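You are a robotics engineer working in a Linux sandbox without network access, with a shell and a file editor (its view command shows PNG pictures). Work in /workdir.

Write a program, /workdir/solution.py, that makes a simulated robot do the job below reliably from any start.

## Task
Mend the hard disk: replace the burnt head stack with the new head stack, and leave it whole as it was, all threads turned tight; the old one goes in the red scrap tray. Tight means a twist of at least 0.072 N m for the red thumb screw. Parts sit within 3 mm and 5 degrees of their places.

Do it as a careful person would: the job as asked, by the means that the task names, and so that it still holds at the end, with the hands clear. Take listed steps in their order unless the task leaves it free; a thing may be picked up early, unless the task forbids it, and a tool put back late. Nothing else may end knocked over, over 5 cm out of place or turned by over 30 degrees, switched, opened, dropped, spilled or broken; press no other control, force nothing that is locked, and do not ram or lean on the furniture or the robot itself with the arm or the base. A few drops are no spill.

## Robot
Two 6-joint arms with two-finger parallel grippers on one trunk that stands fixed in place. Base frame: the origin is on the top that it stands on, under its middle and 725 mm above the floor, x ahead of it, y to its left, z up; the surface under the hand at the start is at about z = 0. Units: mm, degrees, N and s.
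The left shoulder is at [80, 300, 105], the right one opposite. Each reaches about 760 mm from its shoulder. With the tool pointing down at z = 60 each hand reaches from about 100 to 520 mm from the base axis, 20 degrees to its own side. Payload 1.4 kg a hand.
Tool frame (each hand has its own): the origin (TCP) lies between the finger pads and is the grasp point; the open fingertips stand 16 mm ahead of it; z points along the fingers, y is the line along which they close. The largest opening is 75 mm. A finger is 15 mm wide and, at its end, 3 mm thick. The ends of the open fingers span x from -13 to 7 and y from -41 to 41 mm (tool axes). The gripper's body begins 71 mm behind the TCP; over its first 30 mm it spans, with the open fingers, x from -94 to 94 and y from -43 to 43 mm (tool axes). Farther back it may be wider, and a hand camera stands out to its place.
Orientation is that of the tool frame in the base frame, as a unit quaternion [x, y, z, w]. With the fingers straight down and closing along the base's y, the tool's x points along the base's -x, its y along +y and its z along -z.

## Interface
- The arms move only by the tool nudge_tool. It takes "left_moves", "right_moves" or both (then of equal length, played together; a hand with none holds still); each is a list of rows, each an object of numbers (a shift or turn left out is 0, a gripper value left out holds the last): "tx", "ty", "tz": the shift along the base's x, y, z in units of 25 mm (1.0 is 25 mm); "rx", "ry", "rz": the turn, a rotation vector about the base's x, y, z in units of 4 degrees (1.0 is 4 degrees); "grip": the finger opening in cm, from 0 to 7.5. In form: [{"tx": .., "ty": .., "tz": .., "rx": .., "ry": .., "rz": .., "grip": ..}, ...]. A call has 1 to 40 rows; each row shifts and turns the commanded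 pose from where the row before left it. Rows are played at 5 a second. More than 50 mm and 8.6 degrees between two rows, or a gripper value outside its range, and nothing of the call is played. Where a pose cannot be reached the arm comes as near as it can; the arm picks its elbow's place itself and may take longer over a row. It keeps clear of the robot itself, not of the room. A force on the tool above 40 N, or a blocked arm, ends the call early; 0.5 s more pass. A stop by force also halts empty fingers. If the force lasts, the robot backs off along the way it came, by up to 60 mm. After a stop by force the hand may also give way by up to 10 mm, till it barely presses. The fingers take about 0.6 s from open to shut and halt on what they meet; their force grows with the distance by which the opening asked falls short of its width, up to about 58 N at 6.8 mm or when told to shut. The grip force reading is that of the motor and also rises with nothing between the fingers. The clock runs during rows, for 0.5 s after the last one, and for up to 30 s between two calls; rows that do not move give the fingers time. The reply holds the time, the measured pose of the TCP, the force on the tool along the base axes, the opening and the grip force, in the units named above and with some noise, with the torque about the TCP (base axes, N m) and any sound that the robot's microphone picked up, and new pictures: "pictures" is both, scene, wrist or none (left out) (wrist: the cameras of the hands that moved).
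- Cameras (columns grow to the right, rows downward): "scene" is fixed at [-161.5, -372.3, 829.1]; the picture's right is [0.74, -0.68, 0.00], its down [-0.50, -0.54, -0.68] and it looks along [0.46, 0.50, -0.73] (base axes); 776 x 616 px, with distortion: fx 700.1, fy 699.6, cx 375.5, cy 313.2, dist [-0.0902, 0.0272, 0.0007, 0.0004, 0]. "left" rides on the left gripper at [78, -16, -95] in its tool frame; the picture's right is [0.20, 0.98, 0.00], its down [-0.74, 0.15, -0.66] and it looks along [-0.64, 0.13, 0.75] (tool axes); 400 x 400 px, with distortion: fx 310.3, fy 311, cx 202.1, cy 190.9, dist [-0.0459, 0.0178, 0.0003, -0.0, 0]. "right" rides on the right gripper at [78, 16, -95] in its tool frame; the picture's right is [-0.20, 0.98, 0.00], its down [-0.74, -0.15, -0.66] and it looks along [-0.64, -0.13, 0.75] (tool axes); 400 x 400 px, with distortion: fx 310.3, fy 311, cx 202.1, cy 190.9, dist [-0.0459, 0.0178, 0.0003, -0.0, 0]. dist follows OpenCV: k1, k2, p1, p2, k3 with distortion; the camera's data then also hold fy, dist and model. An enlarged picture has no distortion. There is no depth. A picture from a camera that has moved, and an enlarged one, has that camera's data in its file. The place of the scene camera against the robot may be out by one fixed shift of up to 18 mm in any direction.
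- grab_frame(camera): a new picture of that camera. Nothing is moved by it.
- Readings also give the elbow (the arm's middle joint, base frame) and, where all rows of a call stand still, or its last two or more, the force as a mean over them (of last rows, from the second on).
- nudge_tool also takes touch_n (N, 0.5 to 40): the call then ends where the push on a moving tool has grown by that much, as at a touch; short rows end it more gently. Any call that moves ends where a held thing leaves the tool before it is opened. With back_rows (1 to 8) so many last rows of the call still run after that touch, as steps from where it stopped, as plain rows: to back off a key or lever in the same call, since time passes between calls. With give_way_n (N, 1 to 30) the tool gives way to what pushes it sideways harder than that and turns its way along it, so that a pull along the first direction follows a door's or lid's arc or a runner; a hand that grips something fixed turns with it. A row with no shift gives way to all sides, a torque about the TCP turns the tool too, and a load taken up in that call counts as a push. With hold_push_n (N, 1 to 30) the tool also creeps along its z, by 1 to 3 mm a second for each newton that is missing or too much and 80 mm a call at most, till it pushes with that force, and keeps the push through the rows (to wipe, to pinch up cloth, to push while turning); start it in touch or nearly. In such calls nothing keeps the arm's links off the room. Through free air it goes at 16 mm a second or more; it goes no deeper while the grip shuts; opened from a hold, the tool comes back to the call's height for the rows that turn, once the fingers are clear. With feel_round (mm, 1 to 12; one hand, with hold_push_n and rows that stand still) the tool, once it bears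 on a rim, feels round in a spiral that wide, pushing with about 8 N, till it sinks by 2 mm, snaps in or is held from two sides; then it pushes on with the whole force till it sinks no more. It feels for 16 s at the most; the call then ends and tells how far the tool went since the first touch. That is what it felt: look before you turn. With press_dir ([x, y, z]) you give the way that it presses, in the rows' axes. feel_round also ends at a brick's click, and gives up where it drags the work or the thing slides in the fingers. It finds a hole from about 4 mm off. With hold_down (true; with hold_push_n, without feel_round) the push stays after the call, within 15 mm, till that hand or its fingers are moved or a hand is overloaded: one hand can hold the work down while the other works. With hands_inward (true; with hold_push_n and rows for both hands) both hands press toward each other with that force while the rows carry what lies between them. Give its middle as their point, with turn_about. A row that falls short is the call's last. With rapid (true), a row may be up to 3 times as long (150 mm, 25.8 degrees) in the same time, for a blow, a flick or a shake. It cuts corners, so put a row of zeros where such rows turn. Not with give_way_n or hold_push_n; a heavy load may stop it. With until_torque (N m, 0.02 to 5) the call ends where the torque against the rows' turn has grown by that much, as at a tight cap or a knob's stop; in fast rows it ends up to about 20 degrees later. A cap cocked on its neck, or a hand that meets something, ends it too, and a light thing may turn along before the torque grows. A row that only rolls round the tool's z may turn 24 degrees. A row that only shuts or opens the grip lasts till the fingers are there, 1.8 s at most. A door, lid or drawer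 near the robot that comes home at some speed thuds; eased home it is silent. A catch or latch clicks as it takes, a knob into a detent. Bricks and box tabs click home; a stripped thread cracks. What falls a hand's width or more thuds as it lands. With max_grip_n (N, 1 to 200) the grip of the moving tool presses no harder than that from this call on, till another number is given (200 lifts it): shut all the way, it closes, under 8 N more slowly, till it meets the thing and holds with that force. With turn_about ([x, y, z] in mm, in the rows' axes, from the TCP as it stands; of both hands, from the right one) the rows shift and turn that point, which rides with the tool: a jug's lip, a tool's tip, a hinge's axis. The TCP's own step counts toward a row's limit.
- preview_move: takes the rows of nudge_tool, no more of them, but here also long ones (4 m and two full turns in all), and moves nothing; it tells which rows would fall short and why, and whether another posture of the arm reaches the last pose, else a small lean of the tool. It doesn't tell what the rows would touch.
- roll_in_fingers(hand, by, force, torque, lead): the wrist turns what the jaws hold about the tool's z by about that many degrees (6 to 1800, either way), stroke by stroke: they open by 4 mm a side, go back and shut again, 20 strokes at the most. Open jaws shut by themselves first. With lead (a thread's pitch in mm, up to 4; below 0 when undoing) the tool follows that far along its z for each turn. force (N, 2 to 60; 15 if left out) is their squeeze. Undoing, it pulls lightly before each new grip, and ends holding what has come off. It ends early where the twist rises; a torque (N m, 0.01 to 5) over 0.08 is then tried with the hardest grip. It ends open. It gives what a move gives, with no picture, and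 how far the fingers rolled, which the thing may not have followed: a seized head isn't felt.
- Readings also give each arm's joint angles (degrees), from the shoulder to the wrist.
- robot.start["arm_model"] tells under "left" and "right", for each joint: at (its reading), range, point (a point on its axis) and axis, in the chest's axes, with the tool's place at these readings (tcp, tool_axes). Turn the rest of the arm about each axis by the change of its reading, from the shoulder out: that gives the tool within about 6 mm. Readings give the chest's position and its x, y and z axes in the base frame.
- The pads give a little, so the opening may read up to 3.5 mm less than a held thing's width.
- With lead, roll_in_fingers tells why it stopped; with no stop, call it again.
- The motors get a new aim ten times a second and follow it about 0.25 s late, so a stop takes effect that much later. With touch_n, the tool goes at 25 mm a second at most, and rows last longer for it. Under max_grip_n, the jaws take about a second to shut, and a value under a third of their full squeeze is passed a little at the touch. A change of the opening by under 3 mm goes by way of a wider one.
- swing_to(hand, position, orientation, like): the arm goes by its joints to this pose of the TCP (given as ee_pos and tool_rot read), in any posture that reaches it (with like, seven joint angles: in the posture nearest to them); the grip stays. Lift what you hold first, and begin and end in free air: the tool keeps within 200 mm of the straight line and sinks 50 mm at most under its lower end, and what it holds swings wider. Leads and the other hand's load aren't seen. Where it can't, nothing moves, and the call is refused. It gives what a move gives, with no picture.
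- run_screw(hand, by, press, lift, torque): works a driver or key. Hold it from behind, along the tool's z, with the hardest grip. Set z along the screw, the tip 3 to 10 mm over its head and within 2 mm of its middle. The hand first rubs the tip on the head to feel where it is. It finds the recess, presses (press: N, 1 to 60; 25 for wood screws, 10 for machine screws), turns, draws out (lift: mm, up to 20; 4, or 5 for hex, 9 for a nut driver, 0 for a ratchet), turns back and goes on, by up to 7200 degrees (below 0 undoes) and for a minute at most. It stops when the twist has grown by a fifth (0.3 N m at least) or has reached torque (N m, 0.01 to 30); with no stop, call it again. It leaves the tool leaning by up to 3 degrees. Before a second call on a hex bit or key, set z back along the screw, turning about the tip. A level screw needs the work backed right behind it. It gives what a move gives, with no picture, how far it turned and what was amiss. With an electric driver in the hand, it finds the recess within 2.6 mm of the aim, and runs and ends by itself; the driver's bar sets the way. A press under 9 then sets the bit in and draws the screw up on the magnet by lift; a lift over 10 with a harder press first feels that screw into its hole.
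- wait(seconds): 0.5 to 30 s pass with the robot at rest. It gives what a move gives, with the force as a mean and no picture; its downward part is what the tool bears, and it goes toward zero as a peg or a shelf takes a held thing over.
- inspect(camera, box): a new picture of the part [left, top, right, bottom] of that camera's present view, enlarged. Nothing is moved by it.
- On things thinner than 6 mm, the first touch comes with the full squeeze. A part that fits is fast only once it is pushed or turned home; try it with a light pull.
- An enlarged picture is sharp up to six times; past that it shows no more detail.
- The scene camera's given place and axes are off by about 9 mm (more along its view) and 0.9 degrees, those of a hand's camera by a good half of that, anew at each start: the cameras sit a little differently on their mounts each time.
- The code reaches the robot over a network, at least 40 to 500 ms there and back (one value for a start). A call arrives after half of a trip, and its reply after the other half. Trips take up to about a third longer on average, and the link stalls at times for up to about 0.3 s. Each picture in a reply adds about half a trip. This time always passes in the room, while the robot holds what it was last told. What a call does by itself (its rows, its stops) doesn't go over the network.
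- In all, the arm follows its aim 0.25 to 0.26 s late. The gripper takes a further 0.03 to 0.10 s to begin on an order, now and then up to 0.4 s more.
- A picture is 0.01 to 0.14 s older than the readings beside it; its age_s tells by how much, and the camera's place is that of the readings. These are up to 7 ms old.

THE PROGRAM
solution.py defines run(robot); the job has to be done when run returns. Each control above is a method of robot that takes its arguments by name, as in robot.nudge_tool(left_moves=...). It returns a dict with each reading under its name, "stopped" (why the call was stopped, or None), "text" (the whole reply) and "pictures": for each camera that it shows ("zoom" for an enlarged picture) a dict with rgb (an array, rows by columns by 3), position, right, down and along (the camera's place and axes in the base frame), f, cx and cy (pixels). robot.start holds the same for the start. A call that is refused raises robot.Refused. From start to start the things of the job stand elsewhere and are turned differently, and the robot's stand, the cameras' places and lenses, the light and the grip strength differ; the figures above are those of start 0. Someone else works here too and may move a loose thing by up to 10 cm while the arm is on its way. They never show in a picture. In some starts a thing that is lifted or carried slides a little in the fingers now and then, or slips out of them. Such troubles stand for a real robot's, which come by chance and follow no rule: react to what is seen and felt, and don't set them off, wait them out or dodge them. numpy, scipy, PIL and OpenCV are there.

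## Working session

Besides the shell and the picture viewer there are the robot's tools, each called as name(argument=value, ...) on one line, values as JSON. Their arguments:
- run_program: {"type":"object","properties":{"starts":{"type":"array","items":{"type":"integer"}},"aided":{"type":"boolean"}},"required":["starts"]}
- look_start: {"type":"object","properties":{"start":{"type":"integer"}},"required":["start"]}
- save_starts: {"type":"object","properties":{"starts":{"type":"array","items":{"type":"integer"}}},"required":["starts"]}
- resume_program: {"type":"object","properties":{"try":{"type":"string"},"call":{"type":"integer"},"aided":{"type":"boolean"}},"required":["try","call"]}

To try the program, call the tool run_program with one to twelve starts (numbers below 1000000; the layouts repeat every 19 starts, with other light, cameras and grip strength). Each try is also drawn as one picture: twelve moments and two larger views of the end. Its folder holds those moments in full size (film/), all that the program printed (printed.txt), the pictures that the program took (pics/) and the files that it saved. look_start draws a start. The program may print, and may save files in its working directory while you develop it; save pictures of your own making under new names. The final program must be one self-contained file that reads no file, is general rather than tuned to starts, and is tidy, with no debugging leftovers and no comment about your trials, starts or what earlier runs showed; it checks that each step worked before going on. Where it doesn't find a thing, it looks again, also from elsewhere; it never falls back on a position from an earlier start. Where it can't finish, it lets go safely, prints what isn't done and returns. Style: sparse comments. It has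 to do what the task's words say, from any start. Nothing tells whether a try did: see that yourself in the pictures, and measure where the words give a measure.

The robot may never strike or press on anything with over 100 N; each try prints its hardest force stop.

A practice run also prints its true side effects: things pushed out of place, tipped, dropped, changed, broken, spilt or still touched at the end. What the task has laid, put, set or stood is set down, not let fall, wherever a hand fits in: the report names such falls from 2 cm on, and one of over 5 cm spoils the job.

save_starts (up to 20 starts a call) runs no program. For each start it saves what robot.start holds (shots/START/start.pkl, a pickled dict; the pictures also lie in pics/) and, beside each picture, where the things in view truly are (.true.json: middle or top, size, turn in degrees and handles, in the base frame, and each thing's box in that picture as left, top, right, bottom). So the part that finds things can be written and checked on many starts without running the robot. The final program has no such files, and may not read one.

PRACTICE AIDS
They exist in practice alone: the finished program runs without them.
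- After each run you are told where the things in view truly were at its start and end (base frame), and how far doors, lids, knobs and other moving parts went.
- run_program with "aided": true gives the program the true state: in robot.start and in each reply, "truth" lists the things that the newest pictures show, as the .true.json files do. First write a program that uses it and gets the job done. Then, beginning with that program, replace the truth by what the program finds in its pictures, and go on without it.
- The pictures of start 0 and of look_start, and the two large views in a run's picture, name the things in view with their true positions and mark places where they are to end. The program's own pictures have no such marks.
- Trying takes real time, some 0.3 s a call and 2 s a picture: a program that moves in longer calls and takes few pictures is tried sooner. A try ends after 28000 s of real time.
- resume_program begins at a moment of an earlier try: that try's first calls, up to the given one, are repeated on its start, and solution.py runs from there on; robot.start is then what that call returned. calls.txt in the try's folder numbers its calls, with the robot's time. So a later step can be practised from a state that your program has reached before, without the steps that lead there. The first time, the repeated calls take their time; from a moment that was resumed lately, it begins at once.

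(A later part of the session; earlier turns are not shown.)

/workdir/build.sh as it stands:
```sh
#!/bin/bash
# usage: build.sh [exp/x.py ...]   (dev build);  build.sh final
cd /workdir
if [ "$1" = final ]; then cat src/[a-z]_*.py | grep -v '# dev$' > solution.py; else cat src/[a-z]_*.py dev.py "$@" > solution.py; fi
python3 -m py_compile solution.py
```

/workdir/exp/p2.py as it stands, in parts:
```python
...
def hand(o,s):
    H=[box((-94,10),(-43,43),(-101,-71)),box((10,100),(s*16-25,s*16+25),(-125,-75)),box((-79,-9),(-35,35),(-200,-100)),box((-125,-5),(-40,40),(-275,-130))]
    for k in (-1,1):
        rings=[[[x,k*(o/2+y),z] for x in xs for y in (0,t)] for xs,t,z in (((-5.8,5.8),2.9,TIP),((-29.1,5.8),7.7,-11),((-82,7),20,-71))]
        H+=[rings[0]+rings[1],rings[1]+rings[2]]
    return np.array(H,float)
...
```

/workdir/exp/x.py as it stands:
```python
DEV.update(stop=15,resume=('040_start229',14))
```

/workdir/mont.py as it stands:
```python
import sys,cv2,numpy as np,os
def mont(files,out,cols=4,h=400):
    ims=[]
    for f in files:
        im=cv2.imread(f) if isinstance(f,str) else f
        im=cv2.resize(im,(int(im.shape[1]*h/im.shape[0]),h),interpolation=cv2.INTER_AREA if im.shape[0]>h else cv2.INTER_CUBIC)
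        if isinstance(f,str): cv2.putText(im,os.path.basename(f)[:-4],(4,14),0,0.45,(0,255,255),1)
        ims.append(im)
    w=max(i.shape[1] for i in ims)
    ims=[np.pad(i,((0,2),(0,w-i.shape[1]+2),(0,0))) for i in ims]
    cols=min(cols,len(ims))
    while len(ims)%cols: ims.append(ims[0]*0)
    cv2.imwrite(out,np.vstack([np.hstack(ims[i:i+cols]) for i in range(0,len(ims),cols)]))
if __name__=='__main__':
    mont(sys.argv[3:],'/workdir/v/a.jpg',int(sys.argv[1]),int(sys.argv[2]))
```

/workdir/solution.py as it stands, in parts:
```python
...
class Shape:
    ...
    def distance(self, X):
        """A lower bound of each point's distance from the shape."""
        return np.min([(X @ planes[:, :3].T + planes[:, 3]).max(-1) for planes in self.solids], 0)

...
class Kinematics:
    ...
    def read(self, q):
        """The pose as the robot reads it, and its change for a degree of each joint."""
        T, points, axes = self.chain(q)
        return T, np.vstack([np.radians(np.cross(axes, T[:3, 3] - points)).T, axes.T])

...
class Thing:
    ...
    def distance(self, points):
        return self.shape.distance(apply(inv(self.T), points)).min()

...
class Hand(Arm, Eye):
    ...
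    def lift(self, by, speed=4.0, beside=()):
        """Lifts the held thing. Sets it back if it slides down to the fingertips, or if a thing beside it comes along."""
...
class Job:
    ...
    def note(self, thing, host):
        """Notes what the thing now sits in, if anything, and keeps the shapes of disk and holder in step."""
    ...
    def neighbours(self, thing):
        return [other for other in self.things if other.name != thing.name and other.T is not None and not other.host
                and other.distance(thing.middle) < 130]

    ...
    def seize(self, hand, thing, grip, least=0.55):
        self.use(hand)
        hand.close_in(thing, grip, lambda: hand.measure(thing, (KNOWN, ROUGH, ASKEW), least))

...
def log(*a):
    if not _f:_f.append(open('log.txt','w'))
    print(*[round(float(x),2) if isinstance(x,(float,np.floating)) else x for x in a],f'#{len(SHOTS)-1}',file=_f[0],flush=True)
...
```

run_program(starts=[323,330,316,318])

```text
start 323: the program ran to its end; ended at 446 s after 277 calls; force stops 0; side effects: none; picture: runs/054_start323/film.png
truly, at the start (base frame, mm): new head stack middle [102.0, 44.0, 7.0], turned 82.0 degrees; hard disk cover middle [260.0, 0.0, 32.0], turned -90.0 degrees; red thumb screw middle [194.0, 44.0, 34.0], turned -90.0 degrees; red thumb screw middle [326.0, 43.0, 34.0], turned -90.0 degrees; red thumb screw middle [194.0, -43.0, 34.0], turned -90.0 degrees; red thumb screw middle [326.0, -44.0, 34.0], turned -90.0 degrees; red scrap tray top [395.0, 160.0, 4.0], turned -90.0 degrees; slim laptop drive middle [415.0, -350.0, 23.0], turned -90.0 degrees; drive rest middle [415.0, -350.0, 9.0], turned -90.0 degrees; red scrap tray middle [395.0, 160.0, 12.0], turned -90.0 degrees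; yellow shock pad middle [410.0, -445.0, 3.0], turned -96.0 degrees; orange sealing frame middle [252.0, -355.0, 7.0], turned -88.0 degrees; screw holder middle [290.0, 165.0, 6.0], turned -90.0 degrees; head stack stand middle [208.0, 165.0, 12.0], turned -90.0 degrees; bridge board middle [390.0, -520.0, 8.0], turned -85.0 degrees; rugged case shell middle [260.0, -520.0, 23.0], turned -90.0 degrees
truly, at the end (base frame, mm): new head stack middle [321.0, 156.0, 7.0], turned -69.0 degrees; hard disk cover middle [260.0, 0.0, 32.0], turned -90.0 degrees; red thumb screw middle [194.0, 44.0, 34.0], turned -90.0 degrees; red thumb screw middle [326.0, 43.0, 34.0], turned -90.0 degrees; red thumb screw middle [194.0, -43.0, 34.0], turned -90.0 degrees; red thumb screw middle [326.0, -44.0, 34.0], turned -90.0 degrees; red scrap tray top [397.0, 159.0, 4.0], turned -91.0 degrees; rugged case shell middle [260.0, -520.0, 23.0], turned -90.0 degrees; bridge board middle [390.0, -520.0, 8.0], turned -85.0 degrees; yellow shock pad middle [410.0, -445.0, 3.0], turned -96.0 degrees; rugged case lid middle [252.0, -685.0, 6.0], turned -92.0 degrees; folded teal t-shirt middle [224.0, 578.0, 29.0], turned -89.0 degrees; orange sealing frame middle [252.0, -355.0, 7.0], turned -88.0 degrees; slim laptop drive middle [415.0, -350.0, 23.0], turned -90.0 degrees; drive rest middle [415.0, -350.0, 9.0], turned -90.0 degrees; portable drive leaflet middle [584.0, -520.0, 133.0], turned -90.0 degrees
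Trouble in the step 'lay': the fingers did not close on the new head stack.

start 330: the program ran to its end; ended at 436 s after 296 calls; force stops 0; side effects: none; picture: runs/054_start330/film.png
truly, at the start (base frame, mm): new head stack middle [278.0, 132.0, 13.0], turned -90.0 degrees; hard disk cover middle [260.0, 0.0, 32.0], turned -90.0 degrees; red thumb screw middle [194.0, 44.0, 34.0], turned -90.0 degrees; red thumb screw middle [326.0, 43.0, 34.0], turned -90.0 degrees; red thumb screw middle [194.0, -43.0, 34.0], turned -90.0 degrees; red thumb screw middle [326.0, -44.0, 34.0], turned -90.0 degrees; red scrap tray top [395.0, 160.0, 4.0], turned -90.0 degrees; slim laptop drive middle [415.0, -350.0, 23.0], turned -90.0 degrees; red scrap tray middle [395.0, 160.0, 12.0], turned -90.0 degrees; yellow shock pad middle [410.0, -445.0, 3.0], turned -96.0 degrees; orange sealing frame middle [252.0, -355.0, 7.0], turned -88.0 degrees; screw holder middle [299.0, 156.0, 6.0], turned -87.0 degrees; head stack stand middle [208.0, 165.0, 12.0], turned -90.0 degrees; bridge board middle [390.0, -520.0, 8.0], turned -85.0 degrees; rugged case shell middle [260.0, -520.0, 23.0], turned -90.0 degrees; portable drive leaflet middle [584.0, -520.0, 133.0], turned -90.0 degrees
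truly, at the end (base frame, mm): new head stack middle [263.0, 149.0, 7.0], turned -73.0 degrees; hard disk cover middle [260.0, 0.0, 32.0], turned -90.0 degrees; red thumb screw middle [194.0, 44.0, 34.0], turned -90.0 degrees; red thumb screw middle [326.0, 43.0, 34.0], turned -90.0 degrees; red thumb screw middle [194.0, -43.0, 34.0], turned -90.0 degrees; red thumb screw middle [326.0, -44.0, 34.0], turned -90.0 degrees; red scrap tray top [396.0, 162.0, 4.0], turned -89.0 degrees; rugged case shell middle [260.0, -520.0, 23.0], turned -90.0 degrees; folded teal t-shirt middle [224.0, 578.0, 29.0], turned -89.0 degrees; folded teal t-shirt middle [231.0, 581.0, 9.0], turned -91.0 degrees; bridge board middle [390.0, -520.0, 8.0], turned -85.0 degrees; yellow shock pad middle [410.0, -445.0, 3.0], turned -96.0 degrees; rugged case lid middle [252.0, -685.0, 6.0], turned -92.0 degrees; orange sealing frame middle [252.0, -355.0, 7.0], turned -88.0 degrees; slim laptop drive middle [415.0, -350.0, 23.0], turned -90.0 degrees; portable drive leaflet middle [584.0, -520.0, 133.0], turned -90.0 degrees
Trouble in the step 'lay': the new head stack is not seen where it was.

start 316: the program ran to its end; ended at 469 s after 272 calls; force stops 0; side effects: none; picture: runs/054_start316/film.png
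truly, at the start (base frame, mm): new head stack middle [345.0, -75.0, 7.0], turned 109.0 degrees; hard disk cover middle [260.0, 50.0, 32.0], turned -90.0 degrees; red thumb screw middle [194.0, 94.0, 34.0], turned -90.0 degrees; red thumb screw middle [326.0, 93.0, 34.0], turned -90.0 degrees; red thumb screw middle [194.0, 7.0, 34.0], turned -90.0 degrees; red thumb screw middle [326.0, 6.0, 34.0], turned -90.0 degrees; red scrap tray top [395.0, 210.0, 4.0], turned -90.0 degrees; slim laptop drive middle [415.0, -300.0, 23.0], turned -90.0 degrees; red scrap tray middle [395.0, 210.0, 12.0], turned -90.0 degrees; yellow shock pad middle [410.0, -395.0, 3.0], turned -96.0 degrees; screw holder middle [290.0, 215.0, 6.0], turned -90.0 degrees; orange sealing frame middle [252.0, -305.0, 7.0], turned -88.0 degrees; bridge board middle [390.0, -470.0, 8.0], turned -85.0 degrees; head stack stand middle [208.0, 215.0, 12.0], turned -90.0 degrees; portable drive leaflet middle [584.0, -470.0, 133.0], turned -90.0 degrees; hard disk body middle [260.0, 50.0, 17.0], turned -90.0 degrees
truly, at the end (base frame, mm): new head stack middle [207.0, -71.0, 7.0], turned -90.0 degrees; hard disk cover middle [260.0, 50.0, 32.0], turned -90.0 degrees; red thumb screw middle [194.0, 94.0, 34.0], turned -90.0 degrees; red thumb screw middle [326.0, 93.0, 34.0], turned -90.0 degrees; red thumb screw middle [194.0, 7.0, 34.0], turned -90.0 degrees; red thumb screw middle [326.0, 6.0, 34.0], turned -90.0 degrees; red scrap tray top [396.0, 219.0, 4.0], turned -92.0 degrees; rugged case shell middle [260.0, -470.0, 23.0], turned -90.0 degrees; folded teal t-shirt middle [224.0, 628.0, 29.0], turned -89.0 degrees; bridge board middle [390.0, -470.0, 8.0], turned -85.0 degrees; rugged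 case lid middle [252.0, -635.0, 6.0], turned -92.0 degrees; folded teal t-shirt middle [231.0, 631.0, 9.0], turned -91.0 degrees; orange sealing frame middle [252.0, -305.0, 7.0], turned -88.0 degrees; slim laptop drive middle [415.0, -300.0, 23.0], turned -90.0 degrees; portable drive leaflet middle [584.0, -470.0, 133.0], turned -90.0 degrees; screw holder middle [290.0, 215.0, 6.0], turned -90.0 degrees

start 318: the program ran to its end; ended at 342 s after 209 calls; force stops 0; side effects: none; picture: runs/054_start318/film.png
truly, at the start (base frame, mm): new head stack middle [222.0, -78.0, 7.0], turned -90.0 degrees; hard disk cover middle [260.0, 100.0, 32.0], turned -90.0 degrees; red thumb screw middle [194.0, 144.0, 34.0], turned -90.0 degrees; red thumb screw middle [326.0, 143.0, 34.0], turned -90.0 degrees; red thumb screw middle [194.0, 57.0, 34.0], turned -90.0 degrees; red thumb screw middle [326.0, 56.0, 34.0], turned -90.0 degrees; red scrap tray top [395.0, 260.0, 4.0], turned -90.0 degrees; slim laptop drive middle [415.0, -250.0, 23.0], turned -90.0 degrees; red scrap tray middle [395.0, 260.0, 12.0], turned -90.0 degrees; drive rest middle [415.0, -250.0, 9.0], turned -90.0 degrees; yellow shock pad middle [410.0, -345.0, 3.0], turned -96.0 degrees; screw holder middle [290.0, 265.0, 6.0], turned -90.0 degrees; bridge board middle [390.0, -420.0, 8.0], turned -85.0 degrees; orange sealing frame middle [252.0, -255.0, 7.0], turned -88.0 degrees; hard disk leaflet middle [569.0, 165.0, 133.0], turned -89.0 degrees; rugged case shell middle [260.0, -420.0, 23.0], turned -90.0 degrees
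truly, at the end (base frame, mm): new head stack middle [257.0, 261.0, 7.0], turned -68.0 degrees; hard disk cover middle [260.0, 100.0, 32.0], turned -90.0 degrees; red thumb screw middle [194.0, 144.0, 34.0], turned -90.0 degrees; red thumb screw middle [326.0, 143.0, 34.0], turned -90.0 degrees; red thumb screw middle [194.0, 57.0, 34.0], turned -90.0 degrees; red thumb screw middle [326.0, 56.0, 34.0], turned -90.0 degrees; red scrap tray top [394.0, 254.0, 4.0], turned -92.0 degrees; rugged case lid middle [252.0, -585.0, 6.0], turned -92.0 degrees; rugged case shell middle [260.0, -420.0, 23.0], turned -90.0 degrees; bridge board middle [390.0, -420.0, 8.0], turned -85.0 degrees; folded teal t-shirt middle [224.0, 678.0, 29.0], turned -89.0 degrees; folded teal t-shirt middle [231.0, 681.0, 9.0], turned -91.0 degrees; yellow shock pad middle [410.0, -345.0, 3.0], turned -96.0 degrees; screw holder middle [293.0, 265.0, 6.0], turned -88.0 degrees; portable drive leaflet middle [584.0, -420.0, 133.0], turned -90.0 degrees; head stack stand middle [208.0, 265.0, 12.0], turned -90.0 degrees
```

```bash
cd /workdir && for s in 323 330 316 318; do echo == $s; grep -E -A5 "BOTH" runs/054_start$s/log.txt | grep -v settle | cut -c1-150; grep -E "GAP|RESULT|draw|FAIL|ways" runs/054_start$s/log.txt | cut -c1-150; done
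```

```text
== 323
BOTH 16.8 #46
  measure left tray 0.83 60 [-0.32  2.54  0.13 -0.03  0.    0.74] #47
  hold new head stack 0.96 159 [ 0.03  0.05 -0.05  0.04 -0.03  0.15] 16.8 #48
  measure left tray 0.25 29 [-1.13  0.83  0.05 -0.03  0.09  2.99] #49
CAUGHT the new head stack does not come up alone #49
  measure left new head stack 0.95 195 [ 0.74  1.28 -1.7   0.65 -0.16 -0.16] #50
ways new head stack 8 #20
GAP tray 10.99 0.71 #44
FAIL lay the fingers did not close on the new head stack #55
ways new head stack 31 #58
RESULT tray True 1 #69
GAP screw holder 2.78 0.35 #81
 draw [11.49 -9.64  0.  ] #87
RESULT screw holder True 0 #90
== 330
BOTH 16.6 #47
  measure left tray 0.93 43 [-2.09 -1.97  2.21 -0.33 -0.57 -0.45] #48
  hold new head stack 0.91 117 [ 0.13  0.04  0.09  0.02 -0.15  0.04] 16.6 #49
  measure left tray 0.19 20 [ 4.72 -4.4   1.22  0.14  0.18  0.33] #50
CAUGHT the new head stack does not come up alone #50
  measure left new head stack 0.97 200 [ 0.7   0.83 -0.    0.11  0.62 -0.27] #51
ways new head stack 65 #22
GAP tray 4.41 0.64 #45
FAIL lay the new head stack is not seen where it was #54
 draw [-11.49  -9.64   0.  ] #59
ways new head stack 40 #61
RESULT tray True 1 #71
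GAP screw holder 0.19 0.57 #84
 draw [-14.1   -5.13   0.  ] #89
RESULT screw holder True 0 #92
== 316
BOTH 0.0 #44
  hold new head stack 0.96 204 [  1.44   4.55 -17.75   1.34  -0.57   0.42] 0.0 #45
CAUGHT the new head stack is not seen in the fingers #45
  measure left new head stack 0.96 193 [0.61 4.18 0.21 0.4  0.19 0.64] #46
  measure left tray 1.0 53 [ 2.52 -0.08  0.17 -0.07 -0.37  0.52] #47
ways new head stack 29 #47
ways new head stack 52 #21
GAP tray 5.92 0.39 #42
ways new head stack 29 #47
RESULT tray True 0 #55
GAP screw holder 3.24 0.53 #66
 draw [11.49 -9.64  0.  ] #72
ways new head stack 36 #75
RESULT screw holder True 0 #83
== 318
BOTH 0.0 #35
  hold new head stack 0.95 166 [ -1.38  -0.84 -16.29  -0.63  -0.19   0.13] 0.0 #36
CAUGHT the new head stack is not seen in the fingers #36
  measure left new head stack 0.95 199 [-2.45  1.06 -0.83 -0.17  0.04 -0.23] #37
  measure left tray 0.98 60 [-1.31 -0.06  0.01  0.    0.01 -0.4 ] #38
ways new head stack 21 #38
GAP tray 8.0 0.91 #33
ways new head stack 21 #38
RESULT tray True 0 #46
GAP screw holder -0.52 0.9 #57
 draw [-14.1   -5.13   0.  ] #63
RESULT screw holder True 0 #66
```

```bash
cd /workdir && cat > exp/x_beside.py <<'EOF'

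def _pick(self, hand, thing, grip):
    self.seize(hand, thing, grip)
    log('BESIDE', thing.name)
    hand.lift(20, beside=[other for other in self.neighbours(thing) if other.distance(thing.middle) < 20])
    self.note(thing, None)
Job.pick = _pick
EOF
./build.sh exp/x_beside.py; python3 -m py_compile solution.py && echo ok; rm -rf src_054; cp -r src src_054
```

```text
ok
```

run_program(starts=[425,431,436])

```text
start 425: the program ran to its end; ended at 1850 s after 918 calls; force stops 0; side effects: none; picture: runs/055_start425/film.png
truly, at the start (base frame, mm): new head stack middle [278.0, 132.0, 13.0], turned -90.0 degrees; hard disk cover middle [260.0, 0.0, 32.0], turned -90.0 degrees; red thumb screw middle [194.0, 44.0, 34.0], turned -90.0 degrees; red thumb screw middle [326.0, 43.0, 34.0], turned -90.0 degrees; red thumb screw middle [194.0, -43.0, 34.0], turned -90.0 degrees; red thumb screw middle [326.0, -44.0, 34.0], turned -90.0 degrees; red scrap tray top [395.0, 160.0, 4.0], turned -90.0 degrees; slim laptop drive middle [415.0, -350.0, 23.0], turned -90.0 degrees; red scrap tray middle [395.0, 160.0, 12.0], turned -90.0 degrees; yellow shock pad middle [410.0, -445.0, 3.0], turned -96.0 degrees; orange sealing frame middle [252.0, -355.0, 7.0], turned -88.0 degrees; screw holder middle [299.0, 156.0, 6.0], turned -87.0 degrees; head stack stand middle [208.0, 165.0, 12.0], turned -90.0 degrees; rugged case shell middle [260.0, -520.0, 23.0], turned -90.0 degrees; portable drive leaflet middle [584.0, -520.0, 133.0], turned -90.0 degrees; hard disk leaflet middle [561.0, -3.0, 133.0], turned -91.0 degrees
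truly, at the end (base frame, mm): hard disk cover middle [261.0, 0.0, 32.0], turned -90.0 degrees; red thumb screw middle [194.0, 44.0, 34.0], turned -15.0 degrees; red thumb screw middle [326.0, 43.0, 34.0], turned -31.0 degrees; red thumb screw middle [194.0, -43.0, 34.0], turned 56.0 degrees; red thumb screw middle [326.0, -44.0, 34.0], turned 41.0 degrees; burnt head stack middle [392.0, 158.0, 11.0], turned -70.0 degrees; red scrap tray top [395.0, 160.0, 4.0], turned -90.0 degrees; rugged case shell middle [260.0, -520.0, 23.0], turned -90.0 degrees; folded teal t-shirt middle [224.0, 578.0, 29.0], turned -89.0 degrees; folded teal t-shirt middle [231.0, 581.0, 9.0], turned -91.0 degrees; bridge board middle [390.0, -520.0, 8.0], turned -85.0 degrees; yellow shock pad middle [410.0, -445.0, 3.0], turned -96.0 degrees; rugged case lid middle [252.0, -685.0, 6.0], turned -92.0 degrees; orange sealing frame middle [252.0, -355.0, 7.0], turned -88.0 degrees; slim laptop drive middle [415.0, -350.0, 23.0], turned -90.0 degrees; portable drive leaflet middle [584.0, -520.0, 133.0], turned -90.0 degrees
The disk is mended.

start 431: the program ran to its end; ended at 1879 s after 944 calls; force stops 0; side effects: none; picture: runs/055_start431/film.png
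truly, at the start (base frame, mm): new head stack middle [362.0, -147.0, 7.0], turned 78.0 degrees; hard disk cover middle [260.0, 0.0, 32.0], turned -90.0 degrees; red thumb screw middle [194.0, 44.0, 34.0], turned -90.0 degrees; red thumb screw middle [326.0, 43.0, 34.0], turned -90.0 degrees; red thumb screw middle [194.0, -43.0, 34.0], turned -90.0 degrees; red thumb screw middle [326.0, -44.0, 34.0], turned -90.0 degrees; red scrap tray top [395.0, 160.0, 4.0], turned -90.0 degrees; slim laptop drive middle [415.0, -350.0, 23.0], turned -90.0 degrees; drive rest middle [415.0, -350.0, 9.0], turned -90.0 degrees; red scrap tray middle [395.0, 160.0, 12.0], turned -90.0 degrees; yellow shock pad middle [410.0, -445.0, 3.0], turned -96.0 degrees; orange sealing frame middle [252.0, -355.0, 7.0], turned -88.0 degrees; screw holder middle [290.0, 165.0, 6.0], turned -90.0 degrees; bridge board middle [390.0, -520.0, 8.0], turned -85.0 degrees; head stack stand middle [208.0, 165.0, 12.0], turned -90.0 degrees; rugged case shell middle [260.0, -520.0, 23.0], turned -90.0 degrees
truly, at the end (base frame, mm): hard disk cover middle [260.0, 0.0, 32.0], turned -90.0 degrees; red thumb screw middle [194.0, 44.0, 34.0], turned -4.0 degrees; red thumb screw middle [326.0, 43.0, 34.0], turned -33.0 degrees; red thumb screw middle [194.0, -43.0, 34.0], turned 54.0 degrees; red thumb screw middle [326.0, -44.0, 34.0], turned 57.0 degrees; burnt head stack middle [394.0, 155.0, 11.0], turned -69.0 degrees; folded teal t-shirt middle [224.0, 578.0, 29.0], turned -89.0 degrees; rugged case shell middle [260.0, -520.0, 23.0], turned -90.0 degrees; bridge board middle [390.0, -520.0, 8.0], turned -85.0 degrees; yellow shock pad middle [410.0, -445.0, 3.0], turned -96.0 degrees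; rugged case lid middle [252.0, -685.0, 6.0], turned -92.0 degrees; orange sealing frame middle [252.0, -355.0, 7.0], turned -88.0 degrees; slim laptop drive middle [415.0, -350.0, 23.0], turned -90.0 degrees; drive rest middle [415.0, -350.0, 9.0], turned -90.0 degrees; portable drive leaflet middle [584.0, -520.0, 133.0], turned -90.0 degrees
Trouble in the step 'lay the new head stack ready': a pose is out of reach.
The disk is mended.

start 436: the program ran to its end; ended at 1673 s after 807 calls; force stops 0; side effects: none; picture: runs/055_start436/film.png
truly, at the start (base frame, mm): new head stack middle [115.0, 84.0, 7.0], turned 45.0 degrees; hard disk cover middle [260.0, 100.0, 32.0], turned -90.0 degrees; red thumb screw middle [194.0, 144.0, 34.0], turned -90.0 degrees; red thumb screw middle [326.0, 143.0, 34.0], turned -90.0 degrees; red thumb screw middle [194.0, 57.0, 34.0], turned -90.0 degrees; red thumb screw middle [326.0, 56.0, 34.0], turned -90.0 degrees; red scrap tray top [395.0, 260.0, 4.0], turned -90.0 degrees; slim laptop drive middle [415.0, -250.0, 23.0], turned -90.0 degrees; red scrap tray middle [395.0, 260.0, 12.0], turned -90.0 degrees; yellow shock pad middle [410.0, -345.0, 3.0], turned -96.0 degrees; screw holder middle [290.0, 265.0, 6.0], turned -90.0 degrees; bridge board middle [390.0, -420.0, 8.0], turned -85.0 degrees; orange sealing frame middle [252.0, -255.0, 7.0], turned -88.0 degrees; rugged case shell middle [260.0, -420.0, 23.0], turned -90.0 degrees; head stack stand middle [208.0, 265.0, 12.0], turned -90.0 degrees; portable drive leaflet middle [584.0, -420.0, 133.0], turned -90.0 degrees
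truly, at the end (base frame, mm): hard disk cover middle [259.0, 100.0, 32.0], turned -90.0 degrees; red thumb screw middle [194.0, 144.0, 34.0], turned -40.0 degrees; red thumb screw middle [326.0, 143.0, 34.0], turned -37.0 degrees; red thumb screw middle [194.0, 57.0, 34.0], turned 45.0 degrees; red thumb screw middle [326.0, 56.0, 34.0], turned 54.0 degrees; burnt head stack middle [395.0, 257.0, 11.0], turned -69.0 degrees; red scrap tray top [395.0, 260.0, 4.0], turned -90.0 degrees; rugged case lid middle [252.0, -585.0, 6.0], turned -92.0 degrees; rugged case shell middle [260.0, -420.0, 23.0], turned -90.0 degrees; folded teal t-shirt middle [224.0, 678.0, 29.0], turned -89.0 degrees; bridge board middle [390.0, -420.0, 8.0], turned -85.0 degrees; folded teal t-shirt middle [231.0, 681.0, 9.0], turned -91.0 degrees; yellow shock pad middle [410.0, -345.0, 3.0], turned -96.0 degrees; screw holder middle [287.0, 266.0, 6.0], turned -91.0 degrees; portable drive leaflet middle [584.0, -420.0, 133.0], turned -90.0 degrees; head stack stand middle [208.0, 265.0, 12.0], turned -90.0 degrees
The disk is mended.
```

```bash
cd /workdir; for s in 425 431 436; do echo == $s; grep -E -A3 "BESIDE" runs/055_start$s/log.txt | grep -E "BESIDE|measure" | cut -c1-60 | tr '\n' '|' | sed 's/BESIDE/\n/g; s/  measure left//g'; echo; done; grep -B22 -A14 FAIL runs/055_start431/log.txt | grep -v settle | cut -c1-170
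```

```text
== 425

 new head stack #26| screw holder 1.0 101 [-0.83 -0.74 -0.48 -0.  | screw holder 1.0 89 [-0.18 -0.06  0.26 -0.03 |
 new head stack #128|
 magnet #142| screw holder 1.0 56 [ 0.09  0.09  0.44 -0.21 | screw holder 0.88 35 [ 0.   -0.24 -0.1   0.14|
 cover #158|
 screw 1 #168| screw holder 1.0 50 [ 0.41  0.15  0.13 -0.08 | screw holder 1.0 61 [-0.07  0.23 -0.13  0.01 |
 screw 2 #184| screw holder 1.0 91 [ 0.29  0.34 -0.04 -0.06 | screw holder 1.0 110 [-0.96 -0.14 -0.07  0.01|
 screw 3 #200| screw holder 1.0 126 [-0.41  0.06  0.09 -0.08| screw holder 0.99 130 [ 0.03 -0.09 -0.15  0.0|
 screw 4 #220| screw holder 1.0 126 [ 0.2  -0.24  0.05 -0.  | screw holder 1.0 144 [ 0.12 -0.07 -0.02  0.02|
== 431

 new head stack #36|
 new head stack #192|
 magnet #204|
 cover #216|
 screw 1 #226| screw holder 0.98 54 [ 0.14  1.07 -0.28 -0.04| screw holder 1.0 63 [ 0.13 -0.29  0.09 -0.01 |
 screw 2 #242| screw holder 1.0 103 [-0.32  0.68 -0.35 -0.12| screw holder 1.0 109 [ 0.01 -0.32 -0.01 -0.  |
 screw 3 #258| screw holder 1.0 126 [ 0.14  0.5  -0.21 -0.16| screw holder 1.0 131 [-0.06 -0.2  -0.14 -0.01|
 screw 4 #274| screw holder 1.0 121 [-0.11  0.6  -0.31  0.02| screw holder 1.0 141 [-0.05 -0.31  0.15 -0.13|
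== 436

 new head stack #113|
 magnet #125|
 cover #137|
 screw 1 #147| screw holder 1.0 55 [-0.01  0.91 -0.13 -0.07 | screw holder 0.97 64 [ 0.14  1.11 -0.28 -0.04|
 screw 2 #163| screw holder 0.97 100 [-0.25  1.78  0.15 -0.0| screw holder 0.96 103 [ 0.49  0.52  0.01  0.0|
 screw 3 #180| screw holder 0.98 124 [ 0.68  2.02  0.46 -0.1| screw holder 0.99 128 [ 0.18  0.4  -0.19  0.0|
 screw 4 #196| screw holder 1.0 98 [ 0.41  2.38  0.44 -0.08 | screw holder 1.0 107 [ 0.26  0.1  -0.08  0.07|
  spot new head stack [(0.86, [347.0, -149.0]), (0.65, [352.0, -116.0]), (0.63, [195.0, 43.0]), (0.62, [171.0, 20.0]), (0.6, [171.0, 13.0])] #25
  measure scene new head stack 0.94 198 [-1.02 -1.66  1.83 -0.7  -0.42  0.7 ] #26
leaflet 84 -0.5 479 #27
  measure left disk 0.72 304 [ 9.48 12.8  -2.25 -0.46  3.31 -0.99] #28
  sight left 0.85 320 [-2.89 -1.26 -2.19 -0.47  3.46 -1.3 ] #29
  sight left 0.74 247 [ 0.24  1.3   0.12 -0.08 -0.1  -0.04] #30
  sight left 0.9 342 [ 2.21  0.73  0.13 -0.1   0.07  0.15] #31
STEP 1 lay the new head stack ready calls 38 clock None #31
  measure left new head stack 1.0 207 [-3.96  1.95 -2.37 -0.05  1.    0.67] #32
ways new head stack 56 #32
place left [  0.     0.    12.   -37.42   0.   176.07] to [150. 105.] 68.2 0.0 #33
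  measure left new head stack 0.94 200 [-0.41  1.27 -0.07  0.19 -0.05  0.15] #34
  measure left new head stack 0.96 200 [ 1.36 -0.48  0.09 -0.12  0.01 -0.12] #35
  measure left new head stack 0.98 202 [0.2  0.35 0.56 0.14 0.04 0.01] #36
 close new head stack 15.0 13.9 32.5 [-0.24 -0.31 11.56] #36
BESIDE new head stack #36
  hold new head stack 0.95 119 [ 0.24 -0.32  0.05  0.06  0.1  -0.18] 13.9 #37
FAIL lay the new head stack ready a pose is out of reach #37
place left [  -0.51    0.02   11.51   37.72   -0.41 -175.84] to [150.  60.] 68.2 0.0 #38
  hold new head stack 0.92 112 [ 0.04 -0.04  0.04 -0.06 -0.1   0.08] 13.9 #39
  down [-0.09 -0.17  0.09] #39
  measure left new head stack 0.94 200 [-0.2   0.12  0.66 -0.18  0.13  0.03] #40
  measure left new head stack 0.96 200 [ 0.16  0.64 -1.2   0.64  0.09 -0.05] #41
STEP 2 find the screw holder calls 71 clock None #41
  spot screw holder [(0.62, [288.0, 135.0]), (0.57, [288.0, 167.0]), (0.48, [288.0, 102.0]), (0.41, [250.0, 38.0]), (0.4, [271.0, 38.0])] #47
  measure scene screw holder 0.47 83 [-0.2  -1.51  0.97 -0.42 -2.39 -2.73] #48
  measure scene screw holder 0.55 96 [-0.55 -0.3  -0.69  0.24  0.23 -0.91] #49
  measure scene screw holder 0.47 82 [-0.09  1.08 -0.06  0.24  1.25 -1.75] #50
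  spot screw holder [(0.38, [264.0, -45.0]), (0.38, [241.0, 14.0]), (0.36, [244.0, -48.0]), (0.35, [259.0, 5.0]), (0.33, [239.0, -15.0])] #51
  measure left screw holder 0.29 46 [-2.16 -0.16  3.93 -0.1  -1.24  0.07] #52
  measure left screw holder 0.28 43 [-2.36  1.02  3.5   3.03 15.56 -5.09] #53
  measure left screw holder 0.07 22 [ 2.98 -0.16 -5.34 -0.12  2.   -3.91] #54
```

```bash
cd /workdir && sed -n 95,357p src/d_arm.py
```

```text
        """A thing known to be at `place` was seen at `seen` in the tool's frame."""
        before = self.x.copy()
        self.cov[self.LOCAL, self.LOCAL] += 0.1 * self.LOCAL_COV
        for _ in range(3):
            H = adjoint(inv(seen)) @ self.sensitivity(q)
            miss = pose_twist(inv(self.true(q)[0] @ seen) @ place)
            gain = self.cov @ H.T @ np.linalg.inv(H @ self.cov @ H.T + noise)
            self.x = before + gain @ (miss + H @ (self.x - before))
        self.cov = self.cov - gain @ H @ self.cov
        self.cov = (self.cov + self.cov.T) / 2


class Arm:
    """Steers one arm by its joints, aiming past each joint's friction."""

    def __init__(self, robot, side):
        start = robot.start
        self.robot, self.side = robot, side
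        self.kin = Kinematics(start["arm_model"][side], pose(start["chest position"], np.array(start["chest axes"]).T))
        self.q = self.aim = self.rest = self.kin.q0
        self.lead, self.played, self.sounds = np.array([-FRICTION, FRICTION]), 0, ""
        self.take(start)
        self.held, self.hold, self.leaflet = None, None, np.array([0, 0, 0, -np.inf])
        self.daring = 0.0  # from 0 to 1: how much of its margins the arm gives up
        self.foot = self.kin.points[0]
        self.outward = np.eye(6)[0] * np.sign(self.foot[1] * self.kin.axes[0, 2])

    @property
    def tool(self):
        return self.kin.true(self.q)[0]

    def take(self, reply, via=()):
        self.reply, self.opening = reply, reply[self.side + "_opening"]
        self.sounds += "".join(line for line in reply.get("text", "").splitlines() if line.startswith("heard"))
        q = np.array(reply[self.side + "_joint angles"])[JOINTS]
        T, J = self.kin.read(q)
        J = J[:3]
        q += J.T @ np.linalg.solve(J @ J.T + 9 * np.eye(3), reply[self.side + "_ee_pos"] - T[:3, 3])
        for step in np.diff([self.q, *via, q], axis=0):
            self.kin.travel(step)
        self.q = q

    def play(self, aims, via=(), **options):
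        """Each aim is a set of joint angles, or a number for the fingers' opening. Tells whether all were played."""
        rows, aim, last = [], self.aim, self.kin.read(self.aim)[0]
        for item in aims:
            if np.ndim(item) == 0:
                rows.append({"grip": float(item) / 10})
                continue
            aim, T = item, self.kin.read(item)[0]
            step = np.r_[(T[:3, 3] - last[:3, 3]) / 25, rotv(T @ inv(last)) / 4]
            length = max(norm(step[:3]) / 1.95, norm(step[3:]) / 2.1)
            if length > 1:
                options["rapid"] = True
            parts = int(length / 3) + 1
            rows += [dict(zip(("tx", "ty", "tz", "rx", "ry", "rz"), (step / parts).round(6).tolist()))] * parts
            last = T
        try:
            self.take(self.robot.nudge_tool(**{self.side + "_moves": rows}, **options), via)
        except self.robot.Refused as refusal:
            raise Failure(f"a move was refused: {refusal}")
        self.aim, self.played = aim, self.played + len(rows) + 5
        stop = self.reply["stopped"] or ("the arm fell short" if "out of reach" in self.reply["text"] else None)
        if stop:
            self.aim = self.q
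            self.restate_aim()
            require("torque grew" in stop, stop)
        return not stop

    def restate_aim(self, after=0):
        """Rows are relative, so their small errors add up. This gives the robot the aim as a whole pose."""
        if self.played > after:
            T, self.played = self.kin.read(self.aim)[0], 0
            with contextlib.suppress(self.robot.Refused):
                self.take(self.robot.swing_to(hand=self.side, position=T[:3, 3].tolist(), like=np.insert(self.aim, 2, 0).tolist(),
                                              orientation=Rotation.from_matrix(T[:3, :3]).as_quat().tolist()))

    def leads(self, q):
        lead = self.lead.copy()
        lead[:, SHOULDER] *= norm((self.kin.read(q)[0][:3, 3] - self.foot)[:2]) / 320
        return lead

    def leading(self, path):
        """Aims that pull the joints along a path, and the pull that is left at its end."""
        aims, lean = [], self.aim - self.q
        for step, to in zip(np.diff([self.q, *path], axis=0), path):
            lean = np.where(abs(step) > 0.02, np.where(step > 0, *self.leads(to)[::-1]), lean)
            aims.append(to + lean + LAG * step)
        return aims, lean

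    def follow(self, path, adapt=0.25):
        """Runs through joint angles, one set a row, and leaves each joint at rest within its friction."""
        self.restate_aim(100)
        start, end = self.q, path[-1]
        aims, lean = self.leading(path)
        aims += [end + lean] * 2 + [end + self.leads(end).mean(0)]
        for i in range(0, len(aims), 36):
            self.play(aims[i:i + 36], path[:-2][i:i + 34])
        moved = np.flatnonzero(abs(end - [start, *path][-3:][0]) > 0.02)
        way = (lean[moved] > 0).astype(int)
        self.lead[way, moved] += adapt * (end - self.q)[moved].clip(-0.4, 0.4)
        self.lead = np.sign(self.lead) * abs(self.lead).clip(0.2 * FRICTION, 2.2 * FRICTION)

    def trace(self, poses):
        path = [self.q]
        for T in poses:
            path.append(self.kin.solve(T, path[-1]))
            require(self.kin.allows(path[-1], 0), "a pose is out of reach")
        return path[1:]

    def line(self, goal, speed=12.0):
        start = self.tool
        shift, spin = goal[:3, 3] - start[:3, 3], rotv(goal @ inv(start))
        shares = eased(max(norm(shift) / speed, norm(spin) / 12))
        return self.trace([pose(start[:3, 3] + s * shift, rotm(s * spin) @ start[:3, :3]) for s in shares])

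    def move(self, goal, speed=12.0, adapt=0.25):
        self.follow(self.line(goal, speed), adapt)

    def near_trunk(self, q, posts=TRUNK):
        T, joints, _ = self.kin.chain(q)
        forearm = np.linspace(joints[2], joints[3], 10)
        points = np.vstack([apply(T, HAND_POINTS), forearm - 25 * unit(forearm * [1, 1, 0])])[:, None]
        within = norm(points[..., :2] - posts[:, :2], axis=2) < posts[:, 2] - self.daring * posts[:, 4]
        return (within & (points[..., 2] < posts[:, 3])).any()

    def past_leaflet(self, points):
        return points @ self.leaflet[:3] + self.leaflet[3]

    def near_leaflet(self, q, load=()):
        points = apply(self.kin.true(q)[0], np.vstack([FRONT_POINTS, *load]))
        return self.past_leaflet(points).max() > 10 * self.daring - 15

    def posture(self, goal, margin=3.0):
        """The joint angles for a pose, or None."""
        turn = np.sign(self.kin.axes[[0, ROLL], 2])
        out = bearing(goal[:3, 3] - self.foot)
        roll = wrap(bearing(-goal[:3, 0]) - out)
        if abs(roll) > 140 or norm(apply(goal, [-44, 0, -240])[:2] - self.foot[:2]) > 540:
            return None
        q = self.kin.solve(goal, np.array([turn[0] * out, 20, 95, 65, 90, turn[1] * roll]))
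        return q if self.kin.allows(q, margin) and not self.near_trunk(q) and not self.near_leaflet(q) else None

    def reaches(self, goal, above=25, margin=7):
        return all(self.posture(shifted(goal, UP * z), margin * (1 - 0.4 * self.daring)) is not None for z in (above, 0))

    def cleared(self, q, height):
        """Those joint angles, raised to that height and moved clear of the arms' feet, the trunk and the leaflet."""
        load = [apply(self.hold, corners) for corners in self.held.shape.corners] if self.held else ()
        for _ in range(120):
            T, J = self.kin.true(q)
            if T[2, 3] < height - 0.05:
                q = q + np.eye(6)[SHOULDER] * (height - T[2, 3]) / J[2, SHOULDER]
            elif self.near_trunk(q, TRUNK[2:]):
                q = q + [0, 0.3, -1, 0.7, 0, 0]
            elif self.near_trunk(q, TRUNK[:2]):
                q = q + self.outward
            elif self.near_leaflet(q, load):
                q = q - 2 * np.linalg.solve(J, np.r_[heading(bearing(T[:3, 3] - self.foot)), 0, 0, 0])
            else:
                break
        return q

    def travel(self, goal, height=TRAVEL):
        """Up, over by the joints no lower than that height, and down. The goal is a pose or joint angles."""
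        end = goal if goal.ndim == 1 else self.posture(goal)
        require(end is not None, "a pose is out of reach")
        stops, path = [self.q, self.cleared(self.q, height), self.cleared(end, height), end], []
        for i, (a, b) in enumerate(zip(stops, stops[1:])):
            if i == 1 or abs(b - a).max() > 0.02:
                leg = [a + s * (b - a) for s in eased((abs(b - a) / PACE).max())]
                path += [self.cleared(q, height) for q in leg] if i == 1 else leg
        self.follow(path)

    def go(self, goal, height=TRAVEL):
        """Straight if it is near, else over the top."""
        way = pose_twist(inv(self.tool) @ goal)
        if norm((goal - self.tool)[:2, 3]) < 20 and norm(way[3:]) < 25:
            self.move(goal, 8)
        else:
            self.travel(goal, height)

    def rise(self, by, speed=4.0):
        self.move(shifted(self.tool, UP * by), speed, 0)

    def choose_rest(self, eye, rank):
        """Of the postures that are out of the way, takes one that hides little of the table from that eye."""
        def hiding(q):
            T, joints, _ = self.kin.chain(q)
            arm = np.vstack([*np.linspace(joints[:-1], joints[1:], 8), apply(T, HAND_POINTS)])
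            return (norm(np.cross(rays[:, None], arm - eye), axis=2).min(1) < 45).sum()

        rays = unit([[270, 70, 0] + r * heading(a) - eye for r in range(30, 240, 40) for a in range(0, 360, 15)])
        self.rest = sorted((self.kin.q0 + angle * self.outward for angle in (45, 70, 20, 100)), key=hiding)[rank % 4]
        log("rest", self.side, [int(hiding(self.kin.q0 + a * self.outward)) for a in (0, 20, 45, 70, 100)])  # dev

    def park(self):
        if abs(self.rest - self.q).max() > 5:
            self.travel(self.rest, 100)

    def hover(self, goal, by):
        """Goes that far above the goal, to where the shoulder alone leads down to it."""
        q = self.trace([goal])[0]
        q[SHOULDER] += by / self.kin.true(q)[1][2, SHOULDER]
        self.move(self.kin.true(q)[0], 6)

    def fine_step(self, goal, point):
        """The turn of shoulder and wrist alone that takes a point of the tool and its heading to the goal."""
        T, J = self.kin.true(self.q)
        lever = T[:3, :3] @ point
        J = np.vstack([J[:3] + np.radians(np.cross(J[3:].T, lever)).T, J[5]])
        step = np.zeros(6)
        step[FINE] = np.linalg.solve(J[:, FINE], [*(apply(goal, point) - apply(T, point)), rotv(goal @ inv(T))[2]])
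        return step, J

    def settle(self, goal, point, within, turn=2.0, height=None):
        """Trims the wrist till the shoulder alone would bring the point home; with `height`, does that too."""
        for _ in range(7):
            step, J = self.fine_step(goal, point)
            off = abs(step) * norm(J[:3], axis=0) > [0, height or np.inf, 0, within, within, np.inf]
            off[ROLL] = abs(step[ROLL]) > turn
            if not off[ROLL]:
                step[FINE[:3]] += np.linalg.solve(J[:3, FINE[:3]], J[:3, ROLL] * step[ROLL])
                off[3:5] = abs(step[3:5]) * norm(J[:3, 3:5], axis=0) > within
            log("   settle", step * norm(J[:3], axis=0), step[ROLL])  # dev
            if not off.any():
                break
            self.follow([self.q + step * off], 0.6)

    def dip(self, by, point):
        """Lowers a point of the tool by the shoulder alone, which leaves the other joints as they were trimmed."""
        J = self.fine_step(self.tool, point)[1]
        self.follow([self.q - np.eye(6)[SHOULDER] * s * by / J[2, SHOULDER] for s in eased(max(2, abs(by) / 2))], 0)

    def sink(self, by, point):
        """Lowers a point of the tool by at least that much, unless it is held up. Tells whether it got there."""
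        level = apply(self.tool, point)[2]
        goal = level - by
        while level > goal:
            before, step = level, np.clip(level - goal + 2, 4, 7.5)
            self.dip(step, point)
            level = apply(self.tool, point)[2]
            if before - level < 0.35 * step:
                break
        return level <= goal

    def strain(self, force, point):
        """How far each aim must lie past its joint for a point of the tool to bear on a thing with that force."""
        T, J = self.kin.true(self.q)
        return (np.degrees(J[:3].T) + np.cross(J[3:].T, T[:3, :3] @ point)) @ force / STIFFNESS

    def ease_to(self, aim, rows=5):
        self.play([self.aim + s * (aim - self.aim) for s in eased(rows)])

    def heard(self, sound):
        """Whether that sound has come since the last time of asking."""
        sounds, self.sounds = self.sounds, ""
        return sound in sounds

    def grip(self, width, force=None):
        self.play([width], **({} if force is None else {"max_grip_n": force}))
```

```bash
cd /workdir && sed -n '/STEP 2 /,/STEP 3 /p' runs/055_start431/log.txt | cut -c1-120 | awk 'NR<6 || NR>50 || /STEP/' | head -30; grep -E "scene" runs/055_start431/log.txt | head -24 | cut -c1-110; python3 sh.py 3 400 55.431 49 27 26
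```

```text
STEP 2 find the screw holder calls 71 clock None #41
  spot screw holder [(0.62, [288.0, 135.0]), (0.57, [288.0, 167.0]), (0.48, [288.0, 102.0]), (0.41, [250.0, 38.0]), (0.4
  measure scene screw holder 0.47 83 [-0.2  -1.51  0.97 -0.42 -2.39 -2.73] #48
  measure scene screw holder 0.55 96 [-0.55 -0.3  -0.69  0.24  0.23 -0.91] #49
  measure scene screw holder 0.47 82 [-0.09  1.08 -0.06  0.24  1.25 -1.75] #50
STEP 3 take out screw 1 calls 110 clock None #72
  measure scene disk 0.86 480 [-2.4   4.5   4.13  0.3   0.2  -0.8 ] #10
  measure scene screw holder 0.44 78 [-0.49  0.1   1.48  0.45  2.39 -2.72] #11
  measure scene screw holder 0.49 86 [ -2.56   9.16 -10.5    0.79  26.28  21.29] #12
  measure scene screw holder 0.53 94 [ 1.37  1.97 -0.33 -0.26 -0.16 -0.84] #13
  measure scene screw holder 0.53 94 [-1.54 -0.77 -0.5   0.23  0.21 -0.89] #14
  measure scene screw holder 0.47 83 [-0.96  0.63  0.23  0.27  1.23 -1.7 ] #15
  measure scene tray 0.41 63 [-3.65  4.06  0.25 -0.55 -0.32 -0.45] #16
  measure scene tray 0.36 56 [ 0.08 -0.97 -0.23  0.12  0.25 -0.98] #17
  measure scene tray 0.25 39 [ 0.93 -5.67 -2.45 -7.96  2.55  3.07] #18
  measure scene tray 0.31 47 [-6.08  1.8  -2.1   5.97  1.96 -2.48] #19
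  measure scene tray 0.43 66 [-28.82  -7.42  -8.11   0.95  -0.97  -0.02] #20
  measure scene stand 0.65 86 [ 3.44  1.49 -1.44  0.08  1.51  0.4 ] #21
  measure scene stand 0.64 85 [-0.92  1.03 -0.24 -0.03 -0.39 -0.99] #22
  measure scene stand 0.51 67 [ 0.23  3.27  0.05 -0.16 -0.1  -0.78] #23
  measure scene stand 0.49 65 [ 0.97  1.87  0.17 -4.87  1.3  -0.24] #24
  measure scene stand 0.63 83 [  8.81   4.76  -2.97 -20.5    9.85   5.89] #25
  measure scene new head stack 0.94 198 [-1.02 -1.66  1.83 -0.7  -0.42  0.7 ] #26
  measure scene screw holder 0.47 83 [-0.2  -1.51  0.97 -0.42 -2.39 -2.73] #48
  measure scene screw holder 0.55 96 [-0.55 -0.3  -0.69  0.24  0.23 -0.91] #49
  measure scene screw holder 0.47 82 [-0.09  1.08 -0.06  0.24  1.25 -1.75] #50
  measure scene tray 0.4 62 [ 2.66 -2.14  0.89 -0.33  0.05 -0.92] #155
  measure scene tray 0.4 62 [ 0.57 -0.21  0.34  1.72  1.61 -2.29] #156
  measure scene tray 0.37 57 [  1.62   5.06  -6.16  17.72 -15.88   2.11] #157
  measure scene tray 0.27 41 [-1.16  1.28 -2.32  9.   -3.53 -2.31] #158
```

View /workdir/v/a.jpg

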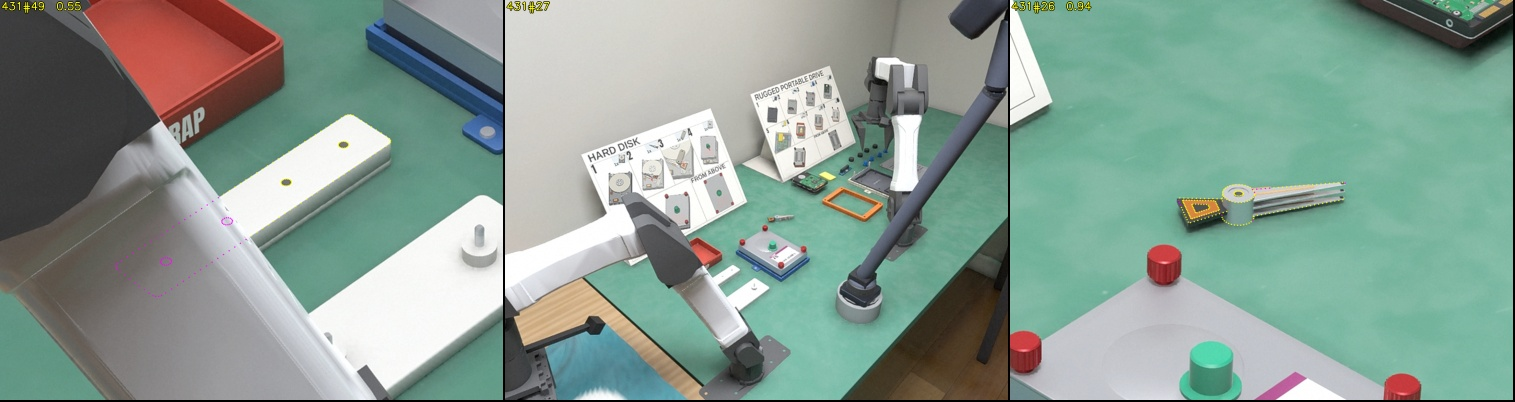

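```bash
cd /workdir && ./build.sh final && python3 -m py_compile solution.py && wc -l solution.py && awk 'length>130{print FILENAME": "FNR": "length}' solution.py; grep -nE "log\(|# dev|note_fit|note_pic|checkpoint|open\(|pickle|truth|DEV" solution.py; head -24 solution.py; grep -nE "^\s*#|  # " solution.py; python3 - <<'EOF'
import ast,re,collections
src=open('/workdir/solution.py').read()
tree=ast.parse(src)
names=collections.Counter(re.findall(r'[A-Za-z_][A-Za-z_0-9]*',src))
for n in ast.walk(tree):
    if isinstance(n,(ast.FunctionDef,ast.ClassDef)) and names[n.name]<2: print('unused def',n.name)
    if isinstance(n,ast.Name) and isinstance(n.ctx,ast.Store) and names[n.id]<2: print('unused name',n.id)
    if isinstance(n,ast.alias) and names[(n.asname or n.name).split('.')[0]]<2: print('unused import',n.name)
for f in ast.walk(tree):
    if isinstance(f,ast.FunctionDef):
        st={n.id for n in ast.walk(f) if isinstance(n,ast.Name) and isinstance(n.ctx,ast.Store)}
        ld={n.id for n in ast.walk(f) if isinstance(n,ast.Name) and isinstance(n.ctx,ast.Load)}
        if st-ld-{'_'}: print(f.name,st-ld)
EOF
cp solution.py solution_056.py.keep; rm -rf src_056; cp -r src src_056
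```

```text
1862 solution.py
133:        light, red = np.log(total) / 0.25, (r - g) / total / 0.1
import contextlib
import copy
import functools
import itertools

import cv2
import numpy as np
from scipy.spatial import ConvexHull
from scipy.spatial.transform import Rotation

cv2.setNumThreads(1)

# ---------------------------------------------------------------- geometry (mm, degrees)

UP = np.array([0.0, 0.0, 1.0])
DOWN = np.diag([-1.0, 1.0, -1.0])
norm = np.linalg.norm


def unit(v):
    v = np.asarray(v, float)
    return v / (norm(v, axis=-1, keepdims=True) + 1e-12)


13:# ---------------------------------------------------------------- geometry (mm, degrees)
114:# ---------------------------------------------------------------- fitting shapes to pictures
116:# What grows across an edge toward its inside; a minus sign means that it falls.
395:# ---------------------------------------------------------------- the shapes of the things
398:PAD = np.array([0, 0, 10.0])  # the point between the fingers that takes a thing's grip point
405:PARKED = flat_pose(0, 0.2, 0, 0.55)  # a head stack on its pivot, with the heads in the ramp
407:LEAFLET_SLOPE = 0.55  # how far it leans back for each mm of height
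408:HEAD = 16.0  # how far above its tip a screw is held
518:# The robot's own posts: x, y, the radius and height that the arms keep out of, and how much of that radius is to spare.
527:# ---------------------------------------------------------------- arms
531:FRICTION = np.array([0.55, 1.3, 0.95, 0.75, 0.85, 0.8])  # degrees by which a joint trails its aim
532:LAG = np.array([0, 0, 0, 0.45, 0.45, 0.45])  # rows by which the wrist trails the big joints
533:PACE = np.array([5, 4, 6, 8, 8, 16])  # degrees a row
535:STIFFNESS = np.radians([80, 80, 80, 10, 10, 10]) * 1000  # N mm per degree
644:        self.daring = 0.0  # from 0 to 1: how much of its margins the arm gives up
882:# ---------------------------------------------------------------- cameras and hands
889:EMPTY, ROUND_HEAD = 4, 28  # openings: of fingers that hold nothing, and of fingers clear of a screw's head
915:    enough = 0.66  # the share of its outline by which a search knows it
1252:# ---------------------------------------------------------------- the job
1254:IDLE = 10.0  # degrees of a stroke that the screw does not follow
1255:TIGHT = 0.095  # N m, with a margin over what is asked
1327:    # ---- finding things
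1410:    # ---- moving loose things
1552:    # ---- screws
1713:    # ---- cover, magnet and head stacks
1815:    # ---- the whole
unused def run
```

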